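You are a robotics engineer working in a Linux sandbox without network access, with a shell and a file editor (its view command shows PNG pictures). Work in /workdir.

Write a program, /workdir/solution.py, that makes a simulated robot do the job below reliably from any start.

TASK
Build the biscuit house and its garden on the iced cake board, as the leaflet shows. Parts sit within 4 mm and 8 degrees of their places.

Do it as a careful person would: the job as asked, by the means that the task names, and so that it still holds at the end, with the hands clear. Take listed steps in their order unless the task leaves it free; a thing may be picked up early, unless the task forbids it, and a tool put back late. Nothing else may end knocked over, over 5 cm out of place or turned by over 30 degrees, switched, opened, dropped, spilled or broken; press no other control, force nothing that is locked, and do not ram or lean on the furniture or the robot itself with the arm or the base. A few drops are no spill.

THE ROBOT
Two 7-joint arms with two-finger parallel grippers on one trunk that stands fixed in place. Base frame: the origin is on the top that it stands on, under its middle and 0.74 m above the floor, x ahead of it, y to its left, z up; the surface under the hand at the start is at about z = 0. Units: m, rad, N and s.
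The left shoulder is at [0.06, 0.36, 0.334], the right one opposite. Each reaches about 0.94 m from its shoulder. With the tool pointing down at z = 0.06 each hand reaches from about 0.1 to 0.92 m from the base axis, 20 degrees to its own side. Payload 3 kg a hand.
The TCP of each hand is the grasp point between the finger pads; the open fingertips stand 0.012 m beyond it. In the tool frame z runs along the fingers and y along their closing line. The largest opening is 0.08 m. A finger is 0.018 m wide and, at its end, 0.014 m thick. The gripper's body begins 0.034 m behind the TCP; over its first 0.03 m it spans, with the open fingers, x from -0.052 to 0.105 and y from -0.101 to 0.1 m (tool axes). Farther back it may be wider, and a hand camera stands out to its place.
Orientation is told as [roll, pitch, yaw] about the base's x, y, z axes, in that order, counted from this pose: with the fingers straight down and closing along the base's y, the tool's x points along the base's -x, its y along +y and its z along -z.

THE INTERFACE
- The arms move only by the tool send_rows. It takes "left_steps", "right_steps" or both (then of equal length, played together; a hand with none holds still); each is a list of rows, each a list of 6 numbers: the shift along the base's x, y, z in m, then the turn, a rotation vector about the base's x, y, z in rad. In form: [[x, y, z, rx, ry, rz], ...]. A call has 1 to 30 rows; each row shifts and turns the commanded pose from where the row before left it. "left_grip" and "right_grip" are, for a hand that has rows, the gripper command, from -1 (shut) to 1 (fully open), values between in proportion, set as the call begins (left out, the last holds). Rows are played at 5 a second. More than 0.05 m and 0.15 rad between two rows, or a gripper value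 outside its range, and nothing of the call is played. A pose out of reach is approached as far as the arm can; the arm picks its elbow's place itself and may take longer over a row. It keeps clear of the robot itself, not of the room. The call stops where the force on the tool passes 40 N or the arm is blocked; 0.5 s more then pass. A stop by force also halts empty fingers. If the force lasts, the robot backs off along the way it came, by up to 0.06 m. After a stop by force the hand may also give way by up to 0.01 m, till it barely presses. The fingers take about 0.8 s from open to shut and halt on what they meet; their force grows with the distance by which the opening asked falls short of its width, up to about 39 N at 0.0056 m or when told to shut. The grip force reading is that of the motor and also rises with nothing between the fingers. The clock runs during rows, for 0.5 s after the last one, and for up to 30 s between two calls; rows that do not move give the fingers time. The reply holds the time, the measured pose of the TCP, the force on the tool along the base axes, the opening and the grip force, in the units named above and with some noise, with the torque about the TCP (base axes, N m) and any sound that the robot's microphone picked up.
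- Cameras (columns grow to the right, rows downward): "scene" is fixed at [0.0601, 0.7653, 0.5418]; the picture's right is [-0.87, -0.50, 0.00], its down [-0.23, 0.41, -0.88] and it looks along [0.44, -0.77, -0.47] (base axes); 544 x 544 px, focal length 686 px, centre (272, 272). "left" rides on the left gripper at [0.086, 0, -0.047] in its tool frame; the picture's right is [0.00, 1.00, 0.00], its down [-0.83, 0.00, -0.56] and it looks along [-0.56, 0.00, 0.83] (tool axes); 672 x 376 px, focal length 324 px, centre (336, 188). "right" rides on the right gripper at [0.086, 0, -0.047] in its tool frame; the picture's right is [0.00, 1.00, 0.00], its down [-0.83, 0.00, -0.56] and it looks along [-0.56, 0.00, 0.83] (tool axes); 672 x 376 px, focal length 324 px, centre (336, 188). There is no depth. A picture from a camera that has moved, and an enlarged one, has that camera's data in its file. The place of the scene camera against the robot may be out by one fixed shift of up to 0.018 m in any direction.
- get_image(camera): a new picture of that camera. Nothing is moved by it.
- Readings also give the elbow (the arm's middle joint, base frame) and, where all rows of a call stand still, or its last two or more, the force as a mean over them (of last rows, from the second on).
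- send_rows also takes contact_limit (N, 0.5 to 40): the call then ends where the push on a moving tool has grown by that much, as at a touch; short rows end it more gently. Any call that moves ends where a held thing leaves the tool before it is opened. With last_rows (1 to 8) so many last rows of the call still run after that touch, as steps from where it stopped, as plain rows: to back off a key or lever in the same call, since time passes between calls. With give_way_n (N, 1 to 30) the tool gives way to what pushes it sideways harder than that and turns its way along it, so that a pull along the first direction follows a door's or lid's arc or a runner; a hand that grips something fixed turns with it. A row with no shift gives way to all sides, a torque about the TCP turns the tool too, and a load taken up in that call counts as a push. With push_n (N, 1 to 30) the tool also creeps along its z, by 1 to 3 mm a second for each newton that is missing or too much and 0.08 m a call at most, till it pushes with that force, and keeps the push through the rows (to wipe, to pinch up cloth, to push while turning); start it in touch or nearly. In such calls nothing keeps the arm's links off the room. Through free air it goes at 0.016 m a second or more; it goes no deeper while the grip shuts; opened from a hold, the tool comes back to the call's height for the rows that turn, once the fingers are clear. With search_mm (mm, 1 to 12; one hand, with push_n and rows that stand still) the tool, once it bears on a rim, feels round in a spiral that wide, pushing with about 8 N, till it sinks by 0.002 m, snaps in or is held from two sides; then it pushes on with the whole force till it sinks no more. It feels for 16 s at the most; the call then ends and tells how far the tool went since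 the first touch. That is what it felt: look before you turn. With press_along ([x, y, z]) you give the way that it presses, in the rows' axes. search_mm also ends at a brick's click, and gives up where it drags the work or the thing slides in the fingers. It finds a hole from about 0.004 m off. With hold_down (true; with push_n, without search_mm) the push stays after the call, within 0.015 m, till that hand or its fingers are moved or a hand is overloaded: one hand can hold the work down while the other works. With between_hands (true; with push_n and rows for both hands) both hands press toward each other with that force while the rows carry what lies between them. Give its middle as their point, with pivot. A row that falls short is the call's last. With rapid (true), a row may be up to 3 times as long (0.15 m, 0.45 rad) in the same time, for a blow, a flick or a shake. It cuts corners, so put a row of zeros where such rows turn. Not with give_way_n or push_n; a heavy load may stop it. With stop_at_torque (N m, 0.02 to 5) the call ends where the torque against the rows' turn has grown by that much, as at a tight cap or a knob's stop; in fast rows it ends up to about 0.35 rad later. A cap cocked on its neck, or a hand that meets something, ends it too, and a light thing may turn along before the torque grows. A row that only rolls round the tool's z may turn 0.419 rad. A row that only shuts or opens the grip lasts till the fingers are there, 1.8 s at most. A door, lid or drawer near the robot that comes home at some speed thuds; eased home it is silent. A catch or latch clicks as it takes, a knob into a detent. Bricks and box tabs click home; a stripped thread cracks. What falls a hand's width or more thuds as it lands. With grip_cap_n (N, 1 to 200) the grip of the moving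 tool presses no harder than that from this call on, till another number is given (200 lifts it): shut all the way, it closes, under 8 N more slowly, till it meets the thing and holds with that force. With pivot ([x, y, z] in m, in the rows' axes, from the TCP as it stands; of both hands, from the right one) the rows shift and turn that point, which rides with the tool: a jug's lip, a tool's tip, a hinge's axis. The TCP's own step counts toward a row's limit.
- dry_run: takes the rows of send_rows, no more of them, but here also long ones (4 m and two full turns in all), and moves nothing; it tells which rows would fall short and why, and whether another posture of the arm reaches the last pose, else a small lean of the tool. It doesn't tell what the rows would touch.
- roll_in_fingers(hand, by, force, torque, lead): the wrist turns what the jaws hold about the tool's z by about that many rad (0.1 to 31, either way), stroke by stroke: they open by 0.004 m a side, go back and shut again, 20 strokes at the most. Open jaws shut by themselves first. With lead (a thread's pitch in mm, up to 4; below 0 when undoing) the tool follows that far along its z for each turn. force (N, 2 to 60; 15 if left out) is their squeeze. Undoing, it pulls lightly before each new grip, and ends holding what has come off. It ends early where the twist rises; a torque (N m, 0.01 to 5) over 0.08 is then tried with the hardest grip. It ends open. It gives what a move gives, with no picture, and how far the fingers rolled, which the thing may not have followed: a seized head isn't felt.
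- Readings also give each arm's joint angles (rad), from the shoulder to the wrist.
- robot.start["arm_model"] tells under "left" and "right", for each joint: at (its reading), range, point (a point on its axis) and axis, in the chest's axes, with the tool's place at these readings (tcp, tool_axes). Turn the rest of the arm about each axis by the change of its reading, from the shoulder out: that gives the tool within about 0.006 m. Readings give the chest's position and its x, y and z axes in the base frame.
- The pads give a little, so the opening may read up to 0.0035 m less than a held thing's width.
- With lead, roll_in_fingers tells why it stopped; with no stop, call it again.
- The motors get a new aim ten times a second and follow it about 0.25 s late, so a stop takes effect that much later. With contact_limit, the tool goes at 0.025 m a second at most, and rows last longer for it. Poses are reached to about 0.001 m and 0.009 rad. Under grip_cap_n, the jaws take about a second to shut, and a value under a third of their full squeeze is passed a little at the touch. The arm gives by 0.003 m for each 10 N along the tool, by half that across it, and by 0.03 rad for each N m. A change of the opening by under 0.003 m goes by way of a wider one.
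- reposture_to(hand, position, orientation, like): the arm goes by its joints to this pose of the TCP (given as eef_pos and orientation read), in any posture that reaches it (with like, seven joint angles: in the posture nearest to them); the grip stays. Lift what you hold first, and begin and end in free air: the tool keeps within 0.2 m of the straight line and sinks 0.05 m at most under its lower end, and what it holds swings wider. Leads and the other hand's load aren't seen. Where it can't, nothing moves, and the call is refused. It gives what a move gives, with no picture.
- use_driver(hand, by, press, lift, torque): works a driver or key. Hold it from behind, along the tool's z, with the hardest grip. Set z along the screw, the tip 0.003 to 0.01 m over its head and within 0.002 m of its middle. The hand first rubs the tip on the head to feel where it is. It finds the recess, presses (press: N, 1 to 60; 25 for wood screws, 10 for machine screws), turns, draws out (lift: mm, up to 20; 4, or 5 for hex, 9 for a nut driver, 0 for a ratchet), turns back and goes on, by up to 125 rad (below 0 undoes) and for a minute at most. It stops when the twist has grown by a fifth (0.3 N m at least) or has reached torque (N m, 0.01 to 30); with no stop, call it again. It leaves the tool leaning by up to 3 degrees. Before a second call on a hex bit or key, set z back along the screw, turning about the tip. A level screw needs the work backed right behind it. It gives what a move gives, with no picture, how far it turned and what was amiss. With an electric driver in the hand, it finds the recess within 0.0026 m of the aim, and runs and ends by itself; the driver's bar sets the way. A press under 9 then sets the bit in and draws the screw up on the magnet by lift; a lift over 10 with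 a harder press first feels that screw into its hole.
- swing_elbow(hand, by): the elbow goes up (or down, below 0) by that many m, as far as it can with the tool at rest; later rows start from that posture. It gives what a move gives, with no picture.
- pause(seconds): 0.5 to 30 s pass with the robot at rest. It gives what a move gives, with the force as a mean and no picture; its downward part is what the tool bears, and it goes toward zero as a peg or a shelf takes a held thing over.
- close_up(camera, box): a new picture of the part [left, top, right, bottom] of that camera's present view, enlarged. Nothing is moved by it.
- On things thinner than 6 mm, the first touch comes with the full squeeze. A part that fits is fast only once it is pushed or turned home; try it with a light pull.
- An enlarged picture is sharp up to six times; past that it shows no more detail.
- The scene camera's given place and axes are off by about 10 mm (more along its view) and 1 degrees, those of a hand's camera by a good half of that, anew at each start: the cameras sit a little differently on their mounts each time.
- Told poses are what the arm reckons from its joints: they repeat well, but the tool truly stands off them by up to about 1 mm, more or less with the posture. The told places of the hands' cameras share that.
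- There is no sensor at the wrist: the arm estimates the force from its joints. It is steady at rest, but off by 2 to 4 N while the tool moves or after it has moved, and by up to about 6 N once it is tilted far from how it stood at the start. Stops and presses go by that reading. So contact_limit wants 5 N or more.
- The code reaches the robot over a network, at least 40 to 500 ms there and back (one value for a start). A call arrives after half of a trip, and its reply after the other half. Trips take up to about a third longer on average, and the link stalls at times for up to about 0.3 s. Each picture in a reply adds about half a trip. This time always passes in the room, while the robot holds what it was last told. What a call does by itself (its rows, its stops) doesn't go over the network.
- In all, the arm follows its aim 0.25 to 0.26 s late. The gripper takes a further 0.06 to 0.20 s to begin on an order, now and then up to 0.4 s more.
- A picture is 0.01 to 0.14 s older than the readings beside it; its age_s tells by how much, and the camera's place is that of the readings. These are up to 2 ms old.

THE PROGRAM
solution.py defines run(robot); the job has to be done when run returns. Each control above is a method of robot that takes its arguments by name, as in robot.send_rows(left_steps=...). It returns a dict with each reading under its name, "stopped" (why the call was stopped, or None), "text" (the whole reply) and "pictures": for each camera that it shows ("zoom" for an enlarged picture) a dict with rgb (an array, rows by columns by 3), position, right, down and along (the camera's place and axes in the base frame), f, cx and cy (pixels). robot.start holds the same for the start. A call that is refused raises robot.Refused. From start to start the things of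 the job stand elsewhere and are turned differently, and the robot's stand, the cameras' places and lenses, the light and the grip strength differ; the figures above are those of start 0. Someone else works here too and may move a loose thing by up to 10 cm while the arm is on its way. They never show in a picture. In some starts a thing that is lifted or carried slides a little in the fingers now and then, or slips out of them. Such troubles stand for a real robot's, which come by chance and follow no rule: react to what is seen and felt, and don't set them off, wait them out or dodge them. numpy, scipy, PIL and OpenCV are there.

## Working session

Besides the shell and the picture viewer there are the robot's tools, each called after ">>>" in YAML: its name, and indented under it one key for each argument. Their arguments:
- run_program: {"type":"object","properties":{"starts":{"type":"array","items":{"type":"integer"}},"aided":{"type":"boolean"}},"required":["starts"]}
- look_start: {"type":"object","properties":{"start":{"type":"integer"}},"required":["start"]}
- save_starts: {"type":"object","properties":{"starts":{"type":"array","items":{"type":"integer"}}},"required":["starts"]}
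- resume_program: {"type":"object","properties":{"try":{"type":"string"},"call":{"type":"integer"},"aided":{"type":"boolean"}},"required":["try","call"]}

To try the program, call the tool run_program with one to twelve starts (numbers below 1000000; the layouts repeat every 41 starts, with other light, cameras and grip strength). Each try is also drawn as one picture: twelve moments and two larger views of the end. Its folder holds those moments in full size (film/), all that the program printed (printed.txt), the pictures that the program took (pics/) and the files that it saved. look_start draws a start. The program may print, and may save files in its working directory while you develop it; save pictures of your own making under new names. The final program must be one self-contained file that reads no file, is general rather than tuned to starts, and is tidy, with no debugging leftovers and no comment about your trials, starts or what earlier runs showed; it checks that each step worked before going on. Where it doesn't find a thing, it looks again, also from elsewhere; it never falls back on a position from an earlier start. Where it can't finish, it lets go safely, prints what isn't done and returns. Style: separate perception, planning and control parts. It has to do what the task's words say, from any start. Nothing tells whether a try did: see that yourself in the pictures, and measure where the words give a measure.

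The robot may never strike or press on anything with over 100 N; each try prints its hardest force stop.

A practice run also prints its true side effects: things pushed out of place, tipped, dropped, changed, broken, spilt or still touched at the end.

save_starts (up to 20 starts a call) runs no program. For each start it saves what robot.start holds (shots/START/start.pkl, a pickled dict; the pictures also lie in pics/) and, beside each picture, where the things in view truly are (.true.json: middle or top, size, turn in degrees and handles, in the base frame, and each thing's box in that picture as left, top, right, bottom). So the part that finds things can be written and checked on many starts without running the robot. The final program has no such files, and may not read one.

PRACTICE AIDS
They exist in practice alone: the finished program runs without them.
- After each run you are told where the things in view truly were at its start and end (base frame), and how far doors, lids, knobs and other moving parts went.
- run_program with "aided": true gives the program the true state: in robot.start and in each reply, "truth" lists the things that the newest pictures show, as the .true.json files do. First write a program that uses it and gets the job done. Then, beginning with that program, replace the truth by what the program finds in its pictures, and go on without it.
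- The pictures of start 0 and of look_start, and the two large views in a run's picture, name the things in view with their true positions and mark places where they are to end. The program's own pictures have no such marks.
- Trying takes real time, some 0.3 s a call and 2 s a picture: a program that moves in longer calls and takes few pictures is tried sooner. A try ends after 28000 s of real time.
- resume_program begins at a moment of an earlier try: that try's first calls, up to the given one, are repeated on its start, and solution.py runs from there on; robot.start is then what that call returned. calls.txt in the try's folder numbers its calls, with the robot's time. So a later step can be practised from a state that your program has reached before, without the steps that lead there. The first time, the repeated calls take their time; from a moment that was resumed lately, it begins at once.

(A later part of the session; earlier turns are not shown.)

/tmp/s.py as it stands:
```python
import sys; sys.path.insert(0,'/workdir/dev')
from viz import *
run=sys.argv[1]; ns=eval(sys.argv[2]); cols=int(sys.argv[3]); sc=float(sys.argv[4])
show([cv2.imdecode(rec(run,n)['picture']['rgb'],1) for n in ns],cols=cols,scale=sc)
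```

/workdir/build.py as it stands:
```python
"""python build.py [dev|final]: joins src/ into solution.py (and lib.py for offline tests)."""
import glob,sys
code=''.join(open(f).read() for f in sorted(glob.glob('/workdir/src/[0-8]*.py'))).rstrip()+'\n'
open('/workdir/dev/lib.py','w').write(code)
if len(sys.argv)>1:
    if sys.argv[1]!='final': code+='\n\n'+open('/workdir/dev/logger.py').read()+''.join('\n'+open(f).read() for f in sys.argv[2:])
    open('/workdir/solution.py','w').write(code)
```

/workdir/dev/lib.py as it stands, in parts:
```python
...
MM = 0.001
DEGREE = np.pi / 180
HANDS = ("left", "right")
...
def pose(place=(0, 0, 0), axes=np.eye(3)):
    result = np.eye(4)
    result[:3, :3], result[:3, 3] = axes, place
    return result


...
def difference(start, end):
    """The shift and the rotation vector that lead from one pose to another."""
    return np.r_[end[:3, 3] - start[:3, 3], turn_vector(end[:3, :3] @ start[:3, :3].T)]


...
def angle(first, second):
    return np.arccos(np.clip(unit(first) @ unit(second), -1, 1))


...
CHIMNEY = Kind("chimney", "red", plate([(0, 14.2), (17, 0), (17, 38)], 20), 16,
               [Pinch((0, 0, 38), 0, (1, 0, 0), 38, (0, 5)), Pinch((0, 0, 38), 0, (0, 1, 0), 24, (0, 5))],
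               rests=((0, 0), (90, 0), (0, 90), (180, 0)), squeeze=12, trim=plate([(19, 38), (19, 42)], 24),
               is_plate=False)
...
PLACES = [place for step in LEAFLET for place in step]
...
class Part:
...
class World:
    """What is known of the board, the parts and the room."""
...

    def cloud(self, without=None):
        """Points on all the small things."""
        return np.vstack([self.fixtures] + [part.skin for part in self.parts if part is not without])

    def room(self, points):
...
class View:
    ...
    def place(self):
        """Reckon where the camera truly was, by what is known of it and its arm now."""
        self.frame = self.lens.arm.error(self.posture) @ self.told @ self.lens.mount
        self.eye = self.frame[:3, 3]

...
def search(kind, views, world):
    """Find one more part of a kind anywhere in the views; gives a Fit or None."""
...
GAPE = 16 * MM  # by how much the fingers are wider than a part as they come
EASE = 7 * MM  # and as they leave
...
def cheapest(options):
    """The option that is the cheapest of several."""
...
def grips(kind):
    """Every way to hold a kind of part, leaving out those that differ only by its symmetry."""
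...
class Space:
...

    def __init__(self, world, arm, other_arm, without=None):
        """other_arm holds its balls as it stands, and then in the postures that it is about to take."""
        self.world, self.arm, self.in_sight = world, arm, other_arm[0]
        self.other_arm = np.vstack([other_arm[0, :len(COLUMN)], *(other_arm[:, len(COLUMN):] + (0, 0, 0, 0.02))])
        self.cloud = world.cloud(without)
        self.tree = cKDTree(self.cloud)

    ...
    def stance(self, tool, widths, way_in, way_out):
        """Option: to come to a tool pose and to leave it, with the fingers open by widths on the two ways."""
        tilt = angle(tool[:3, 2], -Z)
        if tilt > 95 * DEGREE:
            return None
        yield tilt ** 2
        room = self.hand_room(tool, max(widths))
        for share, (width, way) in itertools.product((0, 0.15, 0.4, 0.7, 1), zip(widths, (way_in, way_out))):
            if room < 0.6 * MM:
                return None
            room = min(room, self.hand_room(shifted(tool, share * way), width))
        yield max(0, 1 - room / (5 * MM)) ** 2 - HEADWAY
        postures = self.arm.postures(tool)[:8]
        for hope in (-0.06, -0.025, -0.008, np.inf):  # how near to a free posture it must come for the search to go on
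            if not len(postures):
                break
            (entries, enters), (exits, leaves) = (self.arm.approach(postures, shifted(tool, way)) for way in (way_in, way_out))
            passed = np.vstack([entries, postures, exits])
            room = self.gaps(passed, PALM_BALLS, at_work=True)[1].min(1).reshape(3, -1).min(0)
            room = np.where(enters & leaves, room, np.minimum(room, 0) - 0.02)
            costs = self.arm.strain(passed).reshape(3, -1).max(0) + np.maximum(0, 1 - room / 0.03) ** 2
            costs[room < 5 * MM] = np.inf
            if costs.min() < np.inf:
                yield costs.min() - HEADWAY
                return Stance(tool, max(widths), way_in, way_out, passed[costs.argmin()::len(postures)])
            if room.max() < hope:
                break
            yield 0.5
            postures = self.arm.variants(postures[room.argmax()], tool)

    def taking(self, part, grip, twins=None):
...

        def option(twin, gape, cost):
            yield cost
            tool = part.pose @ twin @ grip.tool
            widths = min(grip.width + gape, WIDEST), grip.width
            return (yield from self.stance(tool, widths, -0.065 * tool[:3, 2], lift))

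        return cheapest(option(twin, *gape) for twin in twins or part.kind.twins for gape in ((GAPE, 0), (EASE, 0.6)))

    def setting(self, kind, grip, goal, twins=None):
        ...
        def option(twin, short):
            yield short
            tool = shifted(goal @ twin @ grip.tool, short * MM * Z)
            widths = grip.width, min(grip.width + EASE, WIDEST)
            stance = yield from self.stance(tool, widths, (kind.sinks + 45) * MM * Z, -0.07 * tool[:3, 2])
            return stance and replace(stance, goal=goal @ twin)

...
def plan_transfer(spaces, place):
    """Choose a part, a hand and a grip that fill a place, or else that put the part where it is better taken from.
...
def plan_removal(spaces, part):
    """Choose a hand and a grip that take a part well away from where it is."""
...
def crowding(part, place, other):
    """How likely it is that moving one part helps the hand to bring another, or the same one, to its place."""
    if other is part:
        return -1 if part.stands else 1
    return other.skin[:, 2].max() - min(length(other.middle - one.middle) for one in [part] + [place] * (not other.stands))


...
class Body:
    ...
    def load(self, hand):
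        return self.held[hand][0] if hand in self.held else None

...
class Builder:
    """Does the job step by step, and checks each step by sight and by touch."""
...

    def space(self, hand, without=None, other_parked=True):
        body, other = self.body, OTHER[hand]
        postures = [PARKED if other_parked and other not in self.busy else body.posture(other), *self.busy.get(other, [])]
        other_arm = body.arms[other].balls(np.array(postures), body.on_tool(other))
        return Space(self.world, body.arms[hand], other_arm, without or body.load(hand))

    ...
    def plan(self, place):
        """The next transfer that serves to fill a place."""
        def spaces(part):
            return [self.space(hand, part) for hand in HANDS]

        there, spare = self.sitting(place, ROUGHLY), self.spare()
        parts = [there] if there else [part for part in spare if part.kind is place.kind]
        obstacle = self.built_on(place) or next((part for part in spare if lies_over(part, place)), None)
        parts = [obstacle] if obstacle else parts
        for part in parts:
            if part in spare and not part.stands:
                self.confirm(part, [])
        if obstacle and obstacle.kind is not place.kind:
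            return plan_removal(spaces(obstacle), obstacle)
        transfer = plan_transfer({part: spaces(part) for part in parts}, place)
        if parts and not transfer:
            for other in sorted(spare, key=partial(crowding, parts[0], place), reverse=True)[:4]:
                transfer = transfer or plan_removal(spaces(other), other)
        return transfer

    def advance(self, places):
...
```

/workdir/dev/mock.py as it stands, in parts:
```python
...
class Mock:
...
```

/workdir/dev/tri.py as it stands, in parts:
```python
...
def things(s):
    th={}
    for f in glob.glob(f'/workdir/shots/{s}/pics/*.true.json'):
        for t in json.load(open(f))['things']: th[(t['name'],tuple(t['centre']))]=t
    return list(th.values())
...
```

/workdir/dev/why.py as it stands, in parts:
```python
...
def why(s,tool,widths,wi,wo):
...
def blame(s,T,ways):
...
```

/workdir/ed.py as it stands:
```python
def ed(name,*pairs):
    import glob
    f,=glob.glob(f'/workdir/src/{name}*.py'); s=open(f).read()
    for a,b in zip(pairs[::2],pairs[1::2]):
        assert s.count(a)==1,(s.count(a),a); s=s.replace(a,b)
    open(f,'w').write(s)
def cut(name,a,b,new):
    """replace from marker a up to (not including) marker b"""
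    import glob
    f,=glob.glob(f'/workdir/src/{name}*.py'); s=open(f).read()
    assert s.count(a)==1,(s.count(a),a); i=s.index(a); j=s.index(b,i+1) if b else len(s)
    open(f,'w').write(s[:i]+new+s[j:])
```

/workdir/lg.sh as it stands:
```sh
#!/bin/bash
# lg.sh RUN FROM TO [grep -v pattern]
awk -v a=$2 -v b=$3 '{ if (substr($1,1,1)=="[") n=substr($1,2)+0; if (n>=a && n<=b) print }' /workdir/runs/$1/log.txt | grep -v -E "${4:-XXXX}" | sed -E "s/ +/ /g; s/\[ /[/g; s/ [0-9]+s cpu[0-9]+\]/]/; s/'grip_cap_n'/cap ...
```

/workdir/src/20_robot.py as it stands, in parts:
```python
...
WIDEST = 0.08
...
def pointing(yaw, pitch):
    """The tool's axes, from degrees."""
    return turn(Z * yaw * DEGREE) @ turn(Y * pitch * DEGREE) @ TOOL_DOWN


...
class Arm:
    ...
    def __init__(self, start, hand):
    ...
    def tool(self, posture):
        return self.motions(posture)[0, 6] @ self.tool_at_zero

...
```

```bash
cd /workdir && grep -c "refused" src/*.py | tr '\n' ' '; sed -i "s/t\['yaw'\],t\['tilt'\])$/t.get('yaw'),t.get('tilt'))/" dev/tr.py; cat dev/tr.py; cat >> dev/why.py <<'E'
def real(run,view,n):
    import pickle
    d=pickle.load(open(f'/workdir/runs/{run}/v{view:03d}.pkl','rb')); b=Builder(Mock(n)); W=b.world=World(d['board']); K={k.name:k for k,_ in PLACES}
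    W.parts=[Part(K[a],T) for a,T in d['parts']]
    return b,W
E
cat > /tmp/r.py <<'E'
import sys; sys.path.insert(0,'/workdir/dev')
from why import *
np.set_printoptions(suppress=True,linewidth=200,precision=2)
b,W=real('013_start5',64,5); kind=CHIMNEY
p=[p for p in W.parts if p.kind is kind][0]; pl=W.places[7]
rank=['tilt','hand','handway','ik','ikway','arm','OK']
for h in HANDS:
    s=b.space(h,p,True)
    for g in grips(kind):
        L=[(why(s,T,(g.width+EASE,g.width),-.065*T[:3,2],Z*.06),T) for T in [p.pose@tw@g.tool for tw in kind.twins]]
        for t,T in L:
            if t in('arm','OK'): print(h,(g.tool[:3,3]*1e3).round(),g.tool[:3,2].round(2),g.width,t,blame(s,T,(-.065*T[:3,2],Z*.06)))
for i in range(3):
    t0=time.time(); t=b.plan(pl); print(t and (t.hand,t.part.kind.name,t.place is not None),time.time()-t0)
E
python /tmp/r.py; ./lg.sh 013_start5 281 286 "view" 200
```

```text
src/00_head.py:0 src/10_kit.py:0 src/20_robot.py:1 src/30_see.py:0 src/40_plan.py:2 src/50_body.py:1 src/60_task.py:0 import sys; sys.path.insert(0,'/workdir/dev')
from viz import *
run=sys.argv[1]; seen=set()
for n in range(len(glob.glob(f'/workdir/runs/{run}/v*.pkl'))):
    d=rec(run,n)
    for t in d['truth'] or []:
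        key=(t['name'],tuple(t['centre']),t.get('yaw'),t.get('tilt'))
        if any(a in t['name'] for a in sys.argv[2:]) and key not in seen: seen.add(key); print('v',n,'call',d['call'],*key)
left [ 0.  0. 41.] [ 0.  0. -1.] 0.038 arm (-82, 'stage 2 ball 16 other -26(8)', [0.09, -0.24, 0.35], [1.4, 0.6, 0.1, 2.0, -0.1, 0.5, -1.4])
left [ 0.  0. 41.] [ 0.  0. -1.] 0.038 arm (-82, 'stage 2 ball 16 other -26(8)', [0.09, -0.24, 0.35], [1.5, 0.6, 0.0, 2.0, -0.1, 0.5, 1.7])
left [ 0.  0. 46.] [ 0.  0. -1.] 0.038 arm (-81, 'stage 2 ball 16 other -25(8)', [0.09, -0.24, 0.35], [1.4, 0.6, 0.1, 2.0, -0.2, 0.5, -1.3])
left [ 0.  0. 46.] [ 0.  0. -1.] 0.038 arm (-81, 'stage 2 ball 16 other -25(8)', [0.09, -0.24, 0.35], [1.5, 0.6, 0.0, 2.0, -0.1, 0.5, 1.7])
left [ 0. -1. 41.] [ 0.    0.26 -0.97] 0.038 arm (-100, 'stage 2 ball 16 other -44(8)', [0.03, -0.25, 0.34], [1.6, 0.6, 0.0, 1.9, -0.4, 0.6, -1.0])
left [ 0. -1. 41.] [ 0.    0.26 -0.97] 0.038 arm (-31, 'stage 2 ball 17 other 25(8)', [0.14, -0.23, 0.28], [1.3, 0.6, 0.2, 2.0, 0.2, 0.5, 1.4])
left [ 0. -2. 46.] [ 0.    0.26 -0.97] 0.038 arm (-99, 'stage 2 ball 16 other -43(8)', [0.03, -0.25, 0.34], [1.5, 0.6, 0.1, 1.9, -0.5, 0.7, -1.0])
left [ 0. -2. 46.] [ 0.    0.26 -0.97] 0.038 arm (-31, 'stage 2 ball 17 other 25(8)', [0.14, -0.23, 0.29], [1.3, 0.6, 0.2, 2.0, 0.3, 0.5, 1.4])
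left [ 0. -1. 41.] [ 0.    0.5  -0.87] 0.038 arm (-66, 'stage 1 ball 30 other -38(1)', [0.08, -0.33, 0.09], [1.7, 0.7, -0.1, 1.9, -0.6, 0.8, -0.8])
left [ 0. -1. 41.] [ 0.    0.5  -0.87] 0.038 arm (-31, 'stage 2 ball 14 other 31(8)', [0.1, -0.18, 0.33], [1.0, 0.7, 0.5, 2.0, 0.4, 0.6, 1.2])
left [ 0. -4. 45.] [ 0.    0.5  -0.87] 0.038 arm (-67, 'stage 1 ball 31 other -39(2)', [0.06, -0.33, 0.12], [1.6, 0.7, 0.1, 1.9, -0.8, 0.9, -0.8])
left [ 0. -4. 45.] [ 0.    0.5  -0.87] 0.038 arm (-27, 'stage 2 ball 14 other 35(8)', [0.11, -0.18, 0.33], [0.9, 0.7, 0.5, 2.0, 0.4, 0.6, 1.2])
left [ 0. -2. 40.] [ 0.    0.71 -0.71] 0.038 arm (-74, 'stage 1 ball 30 other -46(1)', [0.07, -0.33, 0.08], [1.7, 0.8, 0.0, 1.8, -0.9, 1.1, -0.7])
left [ 0. -2. 40.] [ 0.    0.71 -0.71] 0.038 arm (-11, 'stage 2 ball 14 other 51(8)', [0.16, -0.19, 0.32], [0.9, 0.8, 0.5, 1.9, 0.6, 0.7, 0.9])
left [ 0. -6. 44.] [ 0.    0.71 -0.71] 0.038 arm (-75, 'stage 1 ball 30 other -47(1)', [0.07, -0.33, 0.08], [1.7, 0.8, 0.1, 1.7, -0.9, 1.1, -0.7])
left [ 0. -6. 44.] [ 0.    0.71 -0.71] 0.038 arm (-8, 'stage 2 ball 14 other 54(8)', [0.16, -0.19, 0.33], [0.8, 0.8, 0.5, 1.9, 0.6, 0.7, 0.9])
left [ 0. -3. 40.] [ 0.    0.87 -0.5 ] 0.038 arm (-76, 'stage 1 ball 30 other -48(1)', [0.06, -0.33, 0.07], [1.7, 0.9, 0.1, 1.6, -1.1, 1.4, -0.6])
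left [ 0. -3. 40.] [ 0.    0.87 -0.5 ] 0.038 arm (-3, 'stage 1 ball 18 other 25(0)', [0.16, -0.31, 0.07], [0.9, 0.9, 0.5, 1.8, 0.9, 1.0, 0.7])
left [ 0. -7. 42.] [ 0.    0.87 -0.5 ] 0.038 arm (-78, 'stage 2 ball 9 trunk -12(8)', [-0.01, -0.02, 0.5], [1.7, 0.9, 0.1, 1.6, -1.0, 1.4, -0.6])
left [ 0. -7. 42.] [ 0.    0.87 -0.5 ] 0.038 arm (1, 'stage 1 ball 18 other 29(0)', [0.16, -0.31, 0.07], [0.9, 0.9, 0.4, 1.8, 0.9, 1.0, 0.7])
left [ 0.  2. 41.] [ 0.   -0.5  -0.87] 0.038 arm (-102, 'stage 1 ball 9 trunk -36(14)', [-0.11, 0.01, 0.46], [2.3, 0.9, -0.8, 1.9, 0.1, 0.7, 1.8])
left [ 0.  4. 45.] [ 0.   -0.5  -0.87] 0.038 arm (-15, 'stage 1 ball 30 other 13(1)', [0.14, -0.32, 0.09], [0.8, 0.8, 0.6, 2.0, 0.2, 0.5, -1.8])
left [ 0.  4. 45.] [ 0.   -0.5  -0.87] 0.038 arm (-100, 'stage 1 ball 9 trunk -34(14)', [-0.11, 0.01, 0.46], [2.4, 0.9, -0.8, 1.9, 0.1, 0.7, 1.8])
left [ 0.  1. 41.] [ 0.   -0.26 -0.97] 0.038 arm (-31, 'stage 2 ball 17 other 25(8)', [0.14, -0.23, 0.28], [1.1, 0.7, 0.4, 2.0, 0.1, 0.5, -1.6])
left [ 0.  1. 41.] [ 0.   -0.26 -0.97] 0.038 arm (-100, 'stage 2 ball 16 other -44(8)', [0.03, -0.25, 0.34], [2.0, 0.7, -0.4, 2.0, 0.0, 0.6, 1.8])
left [ 0.  2. 46.] [ 0.   -0.26 -0.97] 0.038 arm (-31, 'stage 2 ball 17 other 25(8)', [0.14, -0.23, 0.29], [1.1, 0.7, 0.4, 2.0, 0.1, 0.5, -1.6])
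left [ 0.  2. 46.] [ 0.   -0.26 -0.97] 0.038 arm (-99, 'stage 2 ball 16 other -43(8)', [0.03, -0.25, 0.34], [2.0, 0.7, -0.4, 2.0, 0.0, 0.6, 1.8])
left [ 0.  0. 41.] [ 0.  0. -1.] 0.024 arm (-82, 'stage 2 ball 16 other -26(8)', [0.09, -0.24, 0.35], [1.4, 0.6, 0.2, 2.0, -0.2, 0.5, 0.3])
left [ 0.  0. 41.] [ 0.  0. -1.] 0.024 arm (-82, 'stage 2 ball 16 other -26(8)', [0.09, -0.24, 0.35], [1.3, 0.6, 0.3, 2.0, -0.3, 0.5, -2.8])
left [ 0.  0. 46.] [ 0.  0. -1.] 0.024 arm (-81, 'stage 2 ball 16 other -25(8)', [0.09, -0.24, 0.35], [1.4, 0.6, 0.1, 2.0, -0.1, 0.5, 0.2])
left [ 0.  0. 46.] [ 0.  0. -1.] 0.024 arm (-81, 'stage 2 ball 16 other -25(8)', [0.09, -0.24, 0.35], [1.2, 0.7, 0.3, 2.0, -0.4, 0.6, -2.8])
left [ 1.  0. 41.] [-0.26  0.   -0.97] 0.024 arm (-100, 'stage 2 ball 16 other -44(8)', [0.1, -0.3, 0.34], [1.4, 0.7, 0.2, 1.8, -0.1, 0.9, 0.2])
left [ 1.  0. 41.] [-0.26  0.   -0.97] 0.024 arm (-31, 'stage 2 ball 17 other 25(8)', [0.08, -0.19, 0.28], [1.3, 0.6, 0.2, 2.1, -0.6, 0.2, -2.5])
left [ 2.  0. 46.] [-0.26  0.   -0.97] 0.024 arm (-99, 'stage 2 ball 16 other -43(8)', [0.1, -0.3, 0.34], [1.4, 0.7, 0.2, 1.8, -0.1, 0.9, 0.2])
left [ 2.  0. 46.] [-0.26  0.   -0.97] 0.024 arm (-31, 'stage 2 ball 17 other 25(8)', [0.08, -0.19, 0.29], [1.3, 0.6, 0.2, 2.1, -0.6, 0.2, -2.5])
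left [ 1.  0. 41.] [-0.5   0.   -0.87] 0.024 arm (-143, 'stage 0 ball 14 other -81(8)', [0.05, -0.3, 0.32], [1.4, 0.9, 0.2, 1.5, -0.1, 1.3, 0.2])
left [ 1.  0. 41.] [-0.5   0.   -0.87] 0.024 arm (-5, 'stage 2 ball 36 other 19(4)', [0.1, -0.28, 0.2], [1.0, 0.7, 0.4, 2.0, -1.9, 0.2, -1.4])
left [ 4.  0. 45.] [-0.5   0.   -0.87] 0.024 arm (-144, 'stage 0 ball 14 other -82(8)', [0.05, -0.3, 0.33], [1.4, 0.9, 0.2, 1.5, -0.1, 1.3, 0.2])
left [ 4.  0. 45.] [-0.5   0.   -0.87] 0.024 arm (-3, 'stage 2 ball 36 other 21(5)', [0.1, -0.28, 0.21], [1.1, 0.7, 0.3, 2.0, -1.9, 0.2, -1.4])
left [ 2.  0. 40.] [-0.71  0.   -0.71] 0.024 arm (-3, 'stage 0 ball 16 trunk 53(8)', [0.05, -0.02, 0.26], [0.8, 0.8, 0.7, 2.1, -2.6, 0.5, -0.9])
left [ 6.  0. 44.] [-0.71  0.   -0.71] 0.024 arm (-4, 'stage 0 ball 16 trunk 52(8)', [0.05, -0.02, 0.26], [0.8, 0.8, 0.7, 2.1, -2.6, 0.5, -0.9])
left [-2.  0. 41.] [ 0.5   0.   -0.87] 0.024 arm (-61, 'stage 0 ball 12 trunk -11(8)', [-0.03, -0.03, 0.36], [1.6, 0.7, 0.0, 2.2, 0.5, -0.3, -0.3])
left [-2.  0. 41.] [ 0.5   0.   -0.87] 0.024 arm (-120, 'stage 0 ball 14 other -58(8)', [0.09, -0.28, 0.33], [-2.4, -1.4, -1.9, 1.4, -1.0, 1.7, -2.5])
left [-4.  0. 45.] [ 0.5   0.   -0.87] 0.024 arm (-59, 'stage 0 ball 13 trunk -9(8)', [-0.01, -0.01, 0.29], [1.7, 0.6, -0.2, 2.3, -0.1, -0.3, 0.3])
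left [-4.  0. 45.] [ 0.5   0.   -0.87] 0.024 arm (-147, 'stage 0 ball 14 other -85(8)', [0.05, -0.3, 0.33], [1.3, 0.9, 0.2, 1.5, -0.1, 1.3, -3.0])
left [-1.  0. 41.] [ 0.26  0.   -0.97] 0.024 arm (-31, 'stage 2 ball 17 other 25(8)', [0.08, -0.19, 0.28], [1.4, 0.6, 0.1, 2.2, -0.5, 0.1, 0.5])
left [-1.  0. 41.] [ 0.26  0.   -0.97] 0.024 arm (-100, 'stage 2 ball 16 other -44(8)', [0.1, -0.3, 0.34], [1.3, 0.7, 0.3, 1.8, -0.2, 0.9, -2.9])
left [-2.  0. 46.] [ 0.26  0.   -0.97] 0.024 arm (-31, 'stage 2 ball 17 other 25(8)', [0.08, -0.19, 0.29], [1.2, 0.6, 0.2, 2.1, -0.7, 0.2, 0.7])
left [-2.  0. 46.] [ 0.26  0.   -0.97] 0.024 arm (-99, 'stage 2 ball 16 other -43(8)', [0.1, -0.3, 0.34], [1.3, 0.7, 0.3, 1.8, -0.2, 0.9, -2.9])
right [ 0. -3. 40.] [ 0.    0.87 -0.5 ] 0.038 arm (-44, 'stage 0 ball 8 trunk 22(6)', [-0.05, -0.07, 0.45], [-1.0, -1.0, 2.1, 2.8, 1.2, 1.7, -0.5])
right [ 0. -7. 42.] [ 0.    0.87 -0.5 ] 0.038 arm (-43, 'stage 2 ball 9 room 23(24)', [0.3, -0.52, 0.44], [2.2, -1.0, -2.2, 2.9, -0.8, 1.1, 1.0])
right [ 3.  0. 40.] [-0.87  0.   -0.5 ] 0.024 arm (-45, 'stage 0 ball 14 trunk 17(6)', [-0.0, -0.06, 0.26], [1.2, 0.4, 0.3, 2.8, -0.4, 1.1, 0.1])
right [ 7.  0. 42.] [-0.87  0.   -0.5 ] 0.024 arm (-49, 'stage 0 ball 14 trunk 13(6)', [-0.0, -0.06, 0.26], [1.1, 0.4, 0.4, 2.8, -0.4, 1.1, 0.2])
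[281] track fence [66, 67] [189.8 183.9 65.5] [0.1 0.1 91. ] sup 1.00 n 141 rough 0.08 doubt 0.93 moved [-0.9 0.8 0.4] [-0.1 0. 1.3]
[282] rows right 8 [-0.1 1. -38.5 1.4 -1.5 -18.4] -> [0.1892, 0.186, 0.0533] [-0.002, 0.004, -1.593] F [0.3, 0.1, 0.3] w 0.005 15.9 {'head pan, tilt': [-0.241, 1.082]}
[283] rows right 10 [0.3 0.2 -16.8 -4.5 -1.4 -1.4] {lim: 7} -> [0.1895, 0.1869, 0.0478] [-0.002, 0.002, -1.595] F [0.1, 0.4, 0.6] w 0.005 16.1 TOUCH row 7
[284] rows right 7 [-0. -0.7 -11.3 -2.5 -1.5 0.6] {lim: 7} -> [0.1893, 0.1864, 0.048] [-0.002, 0.002, -1.595] F [0.2, 0.8, 0.8] w 0.005 16.6 TOUCH row 3
[285] rows right 9 [0.2 -0.2 44.5 -2.5 -1.5 0.6] -> [0.1898, 0.1853, 0.092] [0.005, -0.009, -1.595] F [0.5, -0.4, -0.8] w 0.005 16.4 {'head pan, tilt': [-0.241, 1.082]}
[285] !! advance it met something on the way down
[285] >> advance chimney 1
[285] >> come_to right [281.2 183.7 35.5] [-0. -0. 89.] goal [281.7 184.8 10. ] [0. 0. -90.1]
[286] repost left [0.29 -0.36 0.11 2.41 0.03 1.47 -1.44] dq 0.03 [-0.5 0.5 -0.5] w 0.0126 {'head pan, tilt': [-0.241, 1.082]}Traceback (most recent call last):
  File "/tmp/r.py", line 14, in <module>
    t0=time.time(); t=b.plan(pl); print(t and (t.hand,t.part.kind.name,t.place is not None),time.time()-t0)
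                      ~~~~~~^^^^
  File "/workdir/dev/lib.py", line 1844, in plan
    self.confirm(part, [])
    ~~~~~~~~~~~~^^^^^^^^^^
  File "/workdir/dev/lib.py", line 1727, in confirm
    if not self.measure(part, views):
           ~~~~~~~~~~~~^^^^^^^^^^^^^
  File "/workdir/dev/lib.py", line 1714, in measure
    views = views + [self.look(part.points, new_side(part, views), 0.23, focus=part.points)]
                     ~~~~~~~~~^^^^^^^^^^^^^^^^^^^^^^^^^^^^^^^^^^^^^^^^^^^^^^^^^^^^^^^^^^^^^
  File "/workdir/dev/lib.py", line 1644, in look
    return self.body.view(hand, focus)
           ~~~~~~~~~~~~~~^^^^^^^^^^^^^
  File "/workdir/dev/lib.py", line 1540, in view
    picture = self.whole_pictures[hand] = self._call("get_image", camera=hand)["pictures"][hand]
                                          ~~~~~~~~~~^^^^^^^^^^^^^^^^^^^^^^^^^^
  File "/workdir/dev/lib.py", line 1450, in _call
    reply = getattr(self.robot, control)(**arguments)
            ~~~~~~~^^^^^^^^^^^^^^^^^^^^^
AttributeError: 'Mock' object has no attribute 'get_image'
```

```bash
cd /workdir && cat > /tmp/e.py <<'E'
from ed import *
ed('30','''    def cloud(self, without=None):
        """Points on all the small things."""
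        return np.vstack([self.fixtures] + [part.skin for part in self.parts if part is not without])
''','''    def cloud(self, *without):
        """Points on all the small things."""
        return np.vstack([self.fixtures] + [part.skin for part in self.parts if part not in without])
''')
ed('40','def __init__(self, world, arm, other_arm, without=None):','def __init__(self, world, arm, other_arm, without):',
'self.cloud = world.cloud(without)','self.cloud = world.cloud(*without)',
'''        def option(twin, gape, cost):
            yield cost
            tool = part.pose @ twin @ grip.tool
            widths = min(grip.width + gape, WIDEST), grip.width
            return (yield from self.stance(tool, widths, -0.065 * tool[:3, 2], lift))

        return cheapest(option(twin, *gape) for twin in twins or part.kind.twins for gape in ((GAPE, 0), (EASE, 0.6)))
''','''        def option(twin, gape, from_above):
            yield 0.6 * (gape < GAPE) + 1.5 * from_above
            tool = part.pose @ twin @ grip.tool
            widths = min(grip.width + gape, WIDEST), grip.width
            if not from_above or angle(tool[:3, 2], -Z) > 25 * DEGREE:
                return (yield from self.stance(tool, widths, lift if from_above else -0.065 * tool[:3, 2], lift))

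        return cheapest(itertools.starmap(option, itertools.product(twins or part.kind.twins, (GAPE, EASE), (False, True))))
''',
'''    """How likely it is that moving one part helps the hand to bring another, or the same one, to its place."""
    if other is part:
        return -1 if part.stands else 1
''','''    """How likely it is that one part hinders the hand in bringing another to its place."""
''',
'costs[room < 5 * MM] = np.inf','costs[room < 4 * MM] = np.inf')
ed('60','def space(self, hand, without=None, other_parked=True):','def space(self, hand, *without, other_parked=True):',
'without or body.load(hand))','(body.load(hand), *without))',
'''        def spaces(part):
            return [self.space(hand, part) for hand in HANDS]
''','''        def spaces(*without):
            return [self.space(hand, *without) for hand in HANDS]
''',
'''        if parts and not transfer:
            for other in sorted(spare, key=partial(crowding, parts[0], place), reverse=True)[:4]:
                transfer = transfer or plan_removal(spaces(other), other)
        return transfer
''','''        if transfer or not parts:
            return transfer
        part = parts[0]
        crowd = sorted((other for other in spare if other is not part), key=partial(crowding, part, place), reverse=True)
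        for count, other in enumerate(crowd[:4], 1):
            if plan_transfer({part: spaces(part, *crowd[:count])}, place):
                transfer = plan_removal(spaces(other), other)
                break
        return transfer or not part.stands and plan_removal(spaces(part), part)
''')
E
python - < /tmp/e.py && python build.py; sed -i 's/b.space(h,p,True)/b.space(h,p)/' dev/*.py; grep -n "\.space(" dev/*.py; ./lg.sh 013_start11 395 500 "repost|view|REFUSED" 190 | head -70;  python dev/tr.py 013_start11 gumdrop | head -20
```

```text
dev/lib.py:1617:        space, on_tool = self.space(hand, other_parked=False), body.on_tool(hand)
dev/lib.py:1635:            return (yield from self.space(hand).viewpoint(self.body.posture(hand), points, wish, distance))
dev/lib.py:1760:        space, (part, grip) = self.space(transfer.hand), self.body.held[transfer.hand]
dev/lib.py:1795:        stance = choose([self.space(hand).laying(part.kind, grip, anyhow)])
dev/lib.py:1835:            return [self.space(hand, *without) for hand in HANDS]
dev/stress.py:17:        q=plan.part; sp=b.space(plan.hand)
dev/why.py:23:        s=b.space(h,p); C=collections.Counter()
[398] rows right 6 [-0.6 6.3 -24.8 3. -0. -3.8] -> [0.3639, -0.4773, 0.0767] [-0.026, 0.26, -1.585] F [0.5, -0.9, 3.2] w 0.0218 0.0 
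[399] rows right 23 [-1.7 10.4 -38.2 2.9 1.9 5.7] {lim: 7} -> [0.3613, -0.4654, 0.0379] [-0.028, 0.269, -1.58] F [0.4, -0.5, 2.8] w 0.0218 0.0 
[400] rows right 9 [0. 0. 0. 0. 0. 0.] {cap: 15, 'right_grip': -1.0} -> [0.3613, -0.4655, 0.038] [-0.028, 0.269, -1.578] F [0.2, -0.7, 2.7] w 0.0045 14.3 
[401] rows right 13 [2.5 -1.5 60.5 -6.2 0.1 -1.8] -> [0.3637, -0.4675, 0.0993] [-0.028, 0.269, -1.578] F [0.2, -0.3, 0.1] w 0.0045 13.9 
[401] >> come_to right [256.7 -226. 51. ] [0. 15. -90.] goal [257.5 -199.9 22.8] [0. 0. -89.9]
[410] track fence [102, 103] [256.9 -199.2 78.9] [-0. -0.1 -89.4] sup 0.99 n 159 rough 0.07 doubt 0.87 moved [-0.6 -0.6 0.1] [-0.2 -0.2 0.4]
[411] rows right 8 [0.4 -0.8 -39.2 1.6 -0.5 -7.8] -> [0.2563, -0.2271, 0.0679] [0.003, 0.269, -1.573] F [0.2, -0.6, 1.9] w 0.0045 13.9 
[412] rows right 10 [0.6 0.3 -17. 2.8 -0.7 -0.7] {lim: 7} -> [0.2578, -0.2273, 0.0512] [0.003, 0.269, -1.571] F [0.6, 0.2, 1.6] w 0.0045 13.9 
[413] rows right 4 [0. 0. 0. 0. 0. 0.] {cap: 15, 'right_grip': -0.68} -> [0.2577, -0.2272, 0.0511] [0.003, 0.27, -1.571] F [0.7, -0.1, 1.5] w 0.0125 0.1 
[414] rows right 15 [0.1 -18.5 67.5 0. 0. 0. ] -> [0.2575, -0.2448, 0.1185] [0.003, 0.27, -1.571] F [0.4, 0.5, -0.5] w 0.0125 0.1 
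[416] track fence [104, 105] [257.8 -200.2 22.3] [-1.2 -0. -89.8] sup 0.99 n 113 rough 0.07 doubt 1.03 moved [0.3 0.3 -0.5] [-1.2 -0. 0.1]
[416] >> advance orange gumdrop 3
[431] fit_resting orange gumdrop [197.7 -339.3 13.9] [122. -0. -119.9] sup 1.00 n 100 rough 0.15 doubt 0.90
[431] >> take right [197.7 -339.3 13.9] [122. 0.6 -119.5] grip [-0. 7. 4.] tool [0. -15. 160.] q [-0. 0.4 -0.3 2.9 -2.4 -0.2 -0.7]
[432] rows right 4 [0. 0. 0. 0. 0. 0.] {cap: 15, 'right_grip': -0.15} -> [0.2981, -0.3652, 0.1107] [0.002, -0.538, 2.876] F [1.8, 1.2, 1.5] w 0.0336 0.0 
[432] >> come_to right [191.4 -335.6 17.8] [0. -15. 160.] goal False
[439] rows right 6 [-6.8 2.3 -25. -1.2 3.2 -1.5] -> [0.2026, -0.3394, 0.0622] [0.0, -0.26, 2.791] F [0.6, -0.4, 2.3] w 0.0336 0.1 {'right hand out of reach, approached as far as the arm can'
[440] rows right 26 [-11.4 3.6 -44.4 0.7 2.5 0. ] {lim: 7} -> [0.2027, -0.3395, 0.0623] [0.0, -0.26, 2.791] F [0.5, -0.4, 1.5] w 0.0336 0.1 
[441] rows right 4 [0. 0. 0. 0. 0. 0.] {cap: 15, 'right_grip': -0.15} -> [0.2027, -0.3395, 0.0623] [0.0, -0.26, 2.791] F [0.7, -0.5, 1.6] w 0.0336 0.1 
[442] rows right 13 [15.8 -5.8 62.8 0. 0. 0. ] -> [0.218, -0.3449, 0.1248] [-0.002, -0.26, 2.791] F [0.2, 0.5, -1.0] w 0.0336 0.1 
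[446] fit_resting orange gumdrop [197.6 -339.2 14.1] [122. 0. -115.5] sup 1.00 n 101 rough 0.15 doubt 0.85
[446] !! take the fingers did not get round it
[446] !! advance the fingers did not get round it
[446] >> advance orange gumdrop 3
[458] fit_resting purple gumdrop [198.4 -510.9 0.1] [0. 0. 26.4] sup 0.86 n 89 rough 0.31 doubt 0.57
[460] fit_resting purple gumdrop [198.4 -510.9 0.1] [0. 0. 18.7] sup 0.90 n 140 rough 0.24 doubt 0.44
[460] >> take right [198.4 -510.9 0.1] [0. 0. 3.8] grip [5. 0. 18.] tool [0. 30. 4.] q [1. -0.8 -2. 2.9 -1.4 1.2 0.4]
[461] rows right 4 [0. 0. 0. 0. 0. 0.] {cap: 15, 'right_grip': -0.15} -> [0.2146, -0.5386, 0.1545] [0.002, 0.515, -1.045] F [1.6, -0.5, 0.4] w 0.0336 0.0 
[461] >> come_to right [203.4 -510.6 17.8] [0. 30. 4.] goal False
[471] !! come_to there is no free route for the right arm
[471] !! take there is no free route for the right arm
[471] !! advance there is no free route for the right arm
[471] >> advance orange gumdrop 3
[478] fit_resting yellow gumdrop [554.3 -574.2 0.2] [-0. -0. -0.3] sup 1.00 n 92 rough 0.14 doubt 0.51
[478] >> take right [554.3 -574.2 0.2] [-0. -0. -4.7] grip [-3. 0. 19.] tool [0. -15. -95.] q [0.1 0.6 -0.4 2.3 -0.1 0.3 1.5]
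[479] rows right 4 [0. 0. 0. 0. 0. 0.] {cap: 15, 'right_grip': -0.15} -> [0.5599, -0.5772, 0.1576] [0.002, 0.246, 2.615] F [1.1, -0.6, 0.6] w 0.0336 0.1 
[479] >> come_to right [554.5 -571.6 18.9] [0. -15. -95.] goal False
[484] rows right 6 [-1. -7.6 -24.8 3. 1.7 -1.9] -> [0.5548, -0.5626, 0.0576] [-0.005, -0.262, -1.651] F [1.1, -1.0, 0.2] w 0.0336 0.1 
[485] rows right 23 [-0.8 -9.7 -38.9 -0.6 -4.8 -2.1] {lim: 7} -> [0.5547, -0.5725, 0.0181] [-0.002, -0.255, -1.662] F [0.6, 0.3, 1.0] w 0.0336 0.1 
[486] rows right 9 [0. 0. 0. 0. 0. 0.] {cap: 5, 'right_grip': -1.0} -> [0.5548, -0.5723, 0.0182] [0.0, -0.255, -1.662] F [0.9, -0.4, 0.7] w 0.017 5.7 
[487] rows right 13 [-0.8 -0. 60.5 -7.2 0.7 7.7] -> [0.5537, -0.572, 0.0791] [0.005, -0.266, -1.655] F [0.5, 0.0, -0.9] w 0.017 5.5 
[487] >> come_to right [318.6 -246.7 42.9] [0. -15. 60.] goal [320.6 -244.8 22.8] [0. 0. 150.1]
[497] track yellow gumdrop [117, 118] [320.6 -244.2 75.5] [0.3 0.1 150.4] sup 0.88 n 49 rough 0.31 doubt 0.93 moved [0.2 -0. -0.3] [0.3 -0.1 0. ]
v 0 call 2 yellow gumdrop (0.553, -0.575, 0.01) 165.0 0
v 0 call 2 orange gumdrop (0.19, -0.336, 0.009) -146.0 122
v 13 call 33 purple gumdrop (0.197, -0.511, 0.01) 151.0 0
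v 117 call 494 yellow gumdrop (0.32, -0.244, 0.085) -40.0 0
v 120 call 506 yellow gumdrop (0.321, -0.245, 0.033) -40.0 0
```

```bash
cd /workdir && grep -h "out of reach" runs/01[0-3]*/log.txt | sed -E 's/ +/ /g' | cut -c1-420 | head -8; grep -ih "dry\|rows" runs/014_start5/printed.txt | cut -c1-600 | head; cat /tmp/probe.py; ./lg.sh 013_start11 437 438 | tail -3
```

```text
[439 930s cpu106] rows right 6 [ -6.8 2.3 -25. -1.2 3.2 -1.5] {} -> [0.2026, -0.3394, 0.0622] [0.0, -0.26, 2.791] F [0.6, -0.4, 2.3] w 0.0336 0.1 {'right hand out of reach, approached as far as the arm can': "row 5 (row 5: the arm would meet the robot's body; short by 0.003 m and 0.0 rad)"}
[571 1296s cpu276] rows left 6 [-11.7 4.6 -22.7 0.6 1.4 -4.7] {} -> [0.2166, -0.3475, 0.0623] [-0.026, 0.485, -0.469] F [0.0, -2.4, 1.4] w 0.025 0.0 {'left hand out of reach, approached as far as the arm can': "row 4 (row 4: the arm would meet the robot's body; short by 0.003 m and 0.0 rad)"}
[574 1306s cpu276] rows left 14 [ 27.9 -12.3 57.4 0. 0. 0. ] {} -> [0.2401, -0.3569, 0.1118] [-0.028, 0.487, -0.476] F [1.2, -2.4, -0.1] w 0.025 0.0 {'left hand out of reach, approached as far as the arm can': 'row 13 (row 13: the arm is stretched; short by 0.005 m and 0.0 rad)'}
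[625 1448s cpu358] rows left 6 [-11.4 5.1 -22.6 0.8 -1. -1.4] {} -> [0.2169, -0.3473, 0.0629] [-0.023, 0.489, -0.477] F [0.5, -1.1, 0.4] w 0.025 0.2 {'left hand out of reach, approached as far as the arm can': "row 4 (row 4: the arm would meet the robot's body; short by 0.003 m and 0.0 rad)"}
[628 1459s cpu358] rows left 13 [ 27.8 -12.7 57.4 0. 0. 0. ] {} -> [0.2379, -0.3563, 0.1078] [-0.023, 0.489, -0.477] F [0.6, -2.4, -2.2] w 0.025 0.1 {'left hand out of reach, approached as far as the arm can': 'row 11 (row 11: the arm is stretched; short by 0.005 m and 0.0 rad)'}
[679 1587s cpu428] rows left 6 [-11.4 5.1 -22.9 1.9 0.6 -1. ] {} -> [0.217, -0.347, 0.063] [-0.025, 0.487, -0.475] F [0.8, -3.2, -1.3] w 0.025 0.1 {'left hand out of reach, approached as far as the arm can': "row 4 (row 4: the arm would meet the robot's body; short by 0.003 m and 0.0 rad)"}
[682 1598s cpu428] rows left 13 [ 27.9 -12.5 57.4 0. 0. 0. ] {} -> [0.2386, -0.3563, 0.1108] [-0.024, 0.487, -0.475] F [0.3, -2.8, -2.2] w 0.025 0.1 {'left hand out of reach, approached as far as the arm can': 'row 12 (row 12: the arm is stretched; short by 0.006 m and 0.0 rad)'}
[782 1863s cpu546] rows left 6 [-11.7 4.5 -22.8 -1.4 -3.2 -4.2] {} -> [0.2174, -0.3481, 0.0628] [-0.026, 0.485, -0.471] F [0.5, -1.4, -0.4] w 0.025 0.0 {'left hand out of reach, approached as far as the arm can': "row 4 (row 4: the arm would meet the robot's body; short by 0.004 m and 0.0 rad)"}
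def run(robot):
    b=Builder(robot); body=b.body; h='right'; a=body.posture(h); print('at',a.round(2)); arm=body.arms[h]
    def go(q):
        T=arm.tool(q); o=Rotation.from_matrix(T[:3,:3]@TOOL_DOWN).as_euler('xyz')
        try: body._call('reposture_to',hand=h,position=T[:3,3].tolist(),orientation=o.tolist(),like=list(map(float,q))); return 'ok%.2f'%abs(body.posture(h)-q).max()
        except robot.Refused as e: return 'NO'
    t=np.array([0.46,-0.02,0.3,2.43,1.54,0.08,-1.57]); a=np.array([0.2,-0.3,0.3,2.6,2.4,-0.2,-0.7]); print(go(a))
    Q=np.linspace(a,t,21); rows=[difference(arm.tool(x),arm.tool(y)).tolist() for x,y in zip(Q,Q[1:])]
    print(robot.dry_run(right_steps=rows)['text'][:500])
    for s in (1,1.3,.8,.6,.4,.2): print(s,go(a+s*(t-a)),go(a),end='; ')
    print()
    for j in range(7):
        for d in (-.3,.3): print(j,d,go(t+d*np.eye(7)[j]),go(a),end='; ')
    print([go(q) for q in np.linspace(a,t,7)[1:]])
[437] repost right [0.51 0.24 -0.67 2.83 -2.66 -0.43 -0.29] dq 0.03 [0.4 0. -0.1] w 0.0336 
[438] view 108 right f 779 eye [0.303 -0.373 0.104] along [-0.72 0.26 -0.64]
```

```bash
cd /workdir && for r in runs/01[0-3]*; do echo $r; grep -A3 ">> take" $r/log.txt | grep come_to | sed -E 's/ +/ /g; s/\[ /[/g' | awk '{x=substr($7,2)+0; if (x<235 && $8+0<100) print $1,$6,$7,$8,$9,$10,$11,$12}'; done; python /tmp/s.py 013_start11 "[106,107,108,109]" 2 0.8
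```

```text
runs/010_start0
runs/011_start0
runs/011_start1
runs/011_start2
runs/012_start0
[249 left [170.4 -220.1 28.6] [0. -15. -154.]
[496 left [191.3 -137.2 18.7] [0. 15. -177.]
runs/012_start1
runs/012_start2
runs/013_start11
[432 right [191.4 -335.6 17.8] [0. -15. 160.]
[461 right [203.4 -510.6 17.8] [0. 30. 4.]
[518 right [191.2 -335.3 17.7] [0. -15. 180.]
[544 right [203.2 -510.7 17.6] [0. 30. 4.]
[565 left [194.9 -337.8 17.9] [-2. 28. -27.]
[599 right [203.3 -510.7 17.8] [0. 30. 4.]
[619 left [195.1 -337.7 17.9] [-1. 28. -27.]
[653 right [203.4 -510.9 17.7] [0. 30. 4.]
[673 left [195.2 -337.9 18. ] [-1. 28.
[707 right [203.5 -510.8 17.7] [0. 30. 4.]
[727 right [191.2 -335.1 17.7] [0. -15. -160.]
[755 right [203.2 -510.9 17.8] [0. 30. 4.]
[775 left [195. -337.8 17.9] [-2. 28. -27.]
[815 right [203.3 -510.5 17.7] [0. 30. 4.]
[837 left [195.4 -337.8 17.9] [-2. 28. -27.]
[872 right [203.4 -510.6 17.8] [0. 30. 4.]
[894 left [195. -337.6 17.9] [-1. 28. -27.]
runs/013_start16
[506 right [156.4 -456.8 18.6] [-0. -15. 137.]
runs/013_start5
[333 right [93.1 -237.5 40.7] [0. -15. -78.]
runs/013_start7
[248 left [194. -265.7 40.6] [0. 30. 8.]
[453 left [169.5 -138.6 19. ] [0. 0.
```

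View /workdir/runs/013_start11/film.png

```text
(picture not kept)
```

```bash
cd /workdir && cat > /tmp/probe.py <<'E'
def run(robot):
    import re
    b=Builder(robot); body=b.body; h='left'; T0=body.tool(h); out=open('probe.txt','w')
    for pitch,yaw in ((28,-27),):
      for y in np.arange(-0.42,-0.17,0.04):
        line=[]
        for x in np.arange(0.16,0.31,0.02):
            T=pose((x,y,0.10),pointing(yaw,pitch)); rows=[difference(T0,T).tolist()]+[[0,0,-0.01,0,0,0]]*9
            r=robot.dry_run(left_steps=rows); print(round(x,2),round(y,2),{k:v for k,v in r.items() if k!='pictures'},file=out)
            m=re.search(r'row (\d+): the arm (\w+)',r['text']); line.append('%s%s'%(m[1],m[2][0]) if m else '-')
        print(round(y,2),' '.join(line))
E
python build.py dev /tmp/probe.py
```

```text
(no output)
```

>>> run_program:
  starts: [11]
  aided: true

```text
start 11: the program ran to its end; ended at 4 s after 56 calls; force stops 0; side effects: none; picture: runs/015_start11/film.png
truly, at the start (base frame, m): biscuit wall middle [0.24, 0.085, 0.039], turned -90.0 degrees; biscuit roof middle [0.332, 0.085, 0.045], turned -90.0 degrees; biscuit gable middle [0.424, 0.085, 0.06], turned -90.0 degrees; biscuit fence middle [0.36, -0.44, 0.027], turned -90.0 degrees; short tree half middle [0.415, -0.44, 0.034], turned -90.0 degrees; tall tree half middle [0.47, -0.44, 0.048], turned -90.0 degrees; biscuit wall middle [0.286, 0.085, 0.039], turned -90.0 degrees; biscuit roof middle [0.378, 0.085, 0.045], turned -90.0 degrees; biscuit gable middle [0.47, 0.085, 0.06], turned -90.0 degrees; biscuit fence middle [0.36, -0.545, 0.027], turned -90.0 degrees; short tree half middle [0.415, -0.545, 0.034], turned -90.0 degrees; tall tree half middle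 [0.47, -0.545, 0.048], turned -90.0 degrees; biscuit door middle [0.305, -0.44, 0.032], turned -90.0 degrees; biscuit chimney middle [0.502, -0.64, 0.021], turned 146.0 degrees; yellow gumdrop middle [0.553, -0.575, 0.01], turned 165.0 degrees; orange gumdrop middle [0.19, -0.336, 0.009], turned -146.0 degrees
truly, at the end (base frame, m): biscuit wall middle [0.24, 0.085, 0.039], turned -90.0 degrees; biscuit roof middle [0.332, 0.085, 0.045], turned -90.0 degrees; biscuit gable middle [0.424, 0.085, 0.06], turned -90.0 degrees; biscuit fence middle [0.36, -0.44, 0.027], turned -90.0 degrees; short tree half middle [0.415, -0.44, 0.034], turned -90.0 degrees; tall tree half middle [0.47, -0.44, 0.048], turned -90.0 degrees; biscuit wall middle [0.286, 0.085, 0.039], turned -90.0 degrees; biscuit roof middle [0.378, 0.085, 0.045], turned -90.0 degrees; biscuit gable middle [0.47, 0.085, 0.06], turned -90.0 degrees; biscuit fence middle [0.36, -0.545, 0.027], turned -90.0 degrees; short tree half middle [0.415, -0.545, 0.034], turned -90.0 degrees; tall tree half middle [0.47, -0.545, 0.048], turned -90.0 degrees; biscuit door middle [0.305, -0.44, 0.032], turned -90.0 degrees; biscuit chimney middle [0.502, -0.64, 0.021], turned 146.0 degrees; yellow gumdrop middle [0.553, -0.575, 0.01], turned 165.0 degrees; orange gumdrop middle [0.19, -0.336, 0.009], turned -146.0 degrees
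-0.42 1w 1w 1w 1w 1w 1w 1i 1i
-0.38 1w 1w 1w 1w 1w 1w 1i 1i
-0.34 1w 1w 5w - 1w 9i 2i 1i
-0.3 1w 1w - - - - - -
-0.26 1w 1w 1w - - - - -
-0.22 1w 1w - - - - - -
-0.18 - - - - - - - -
```

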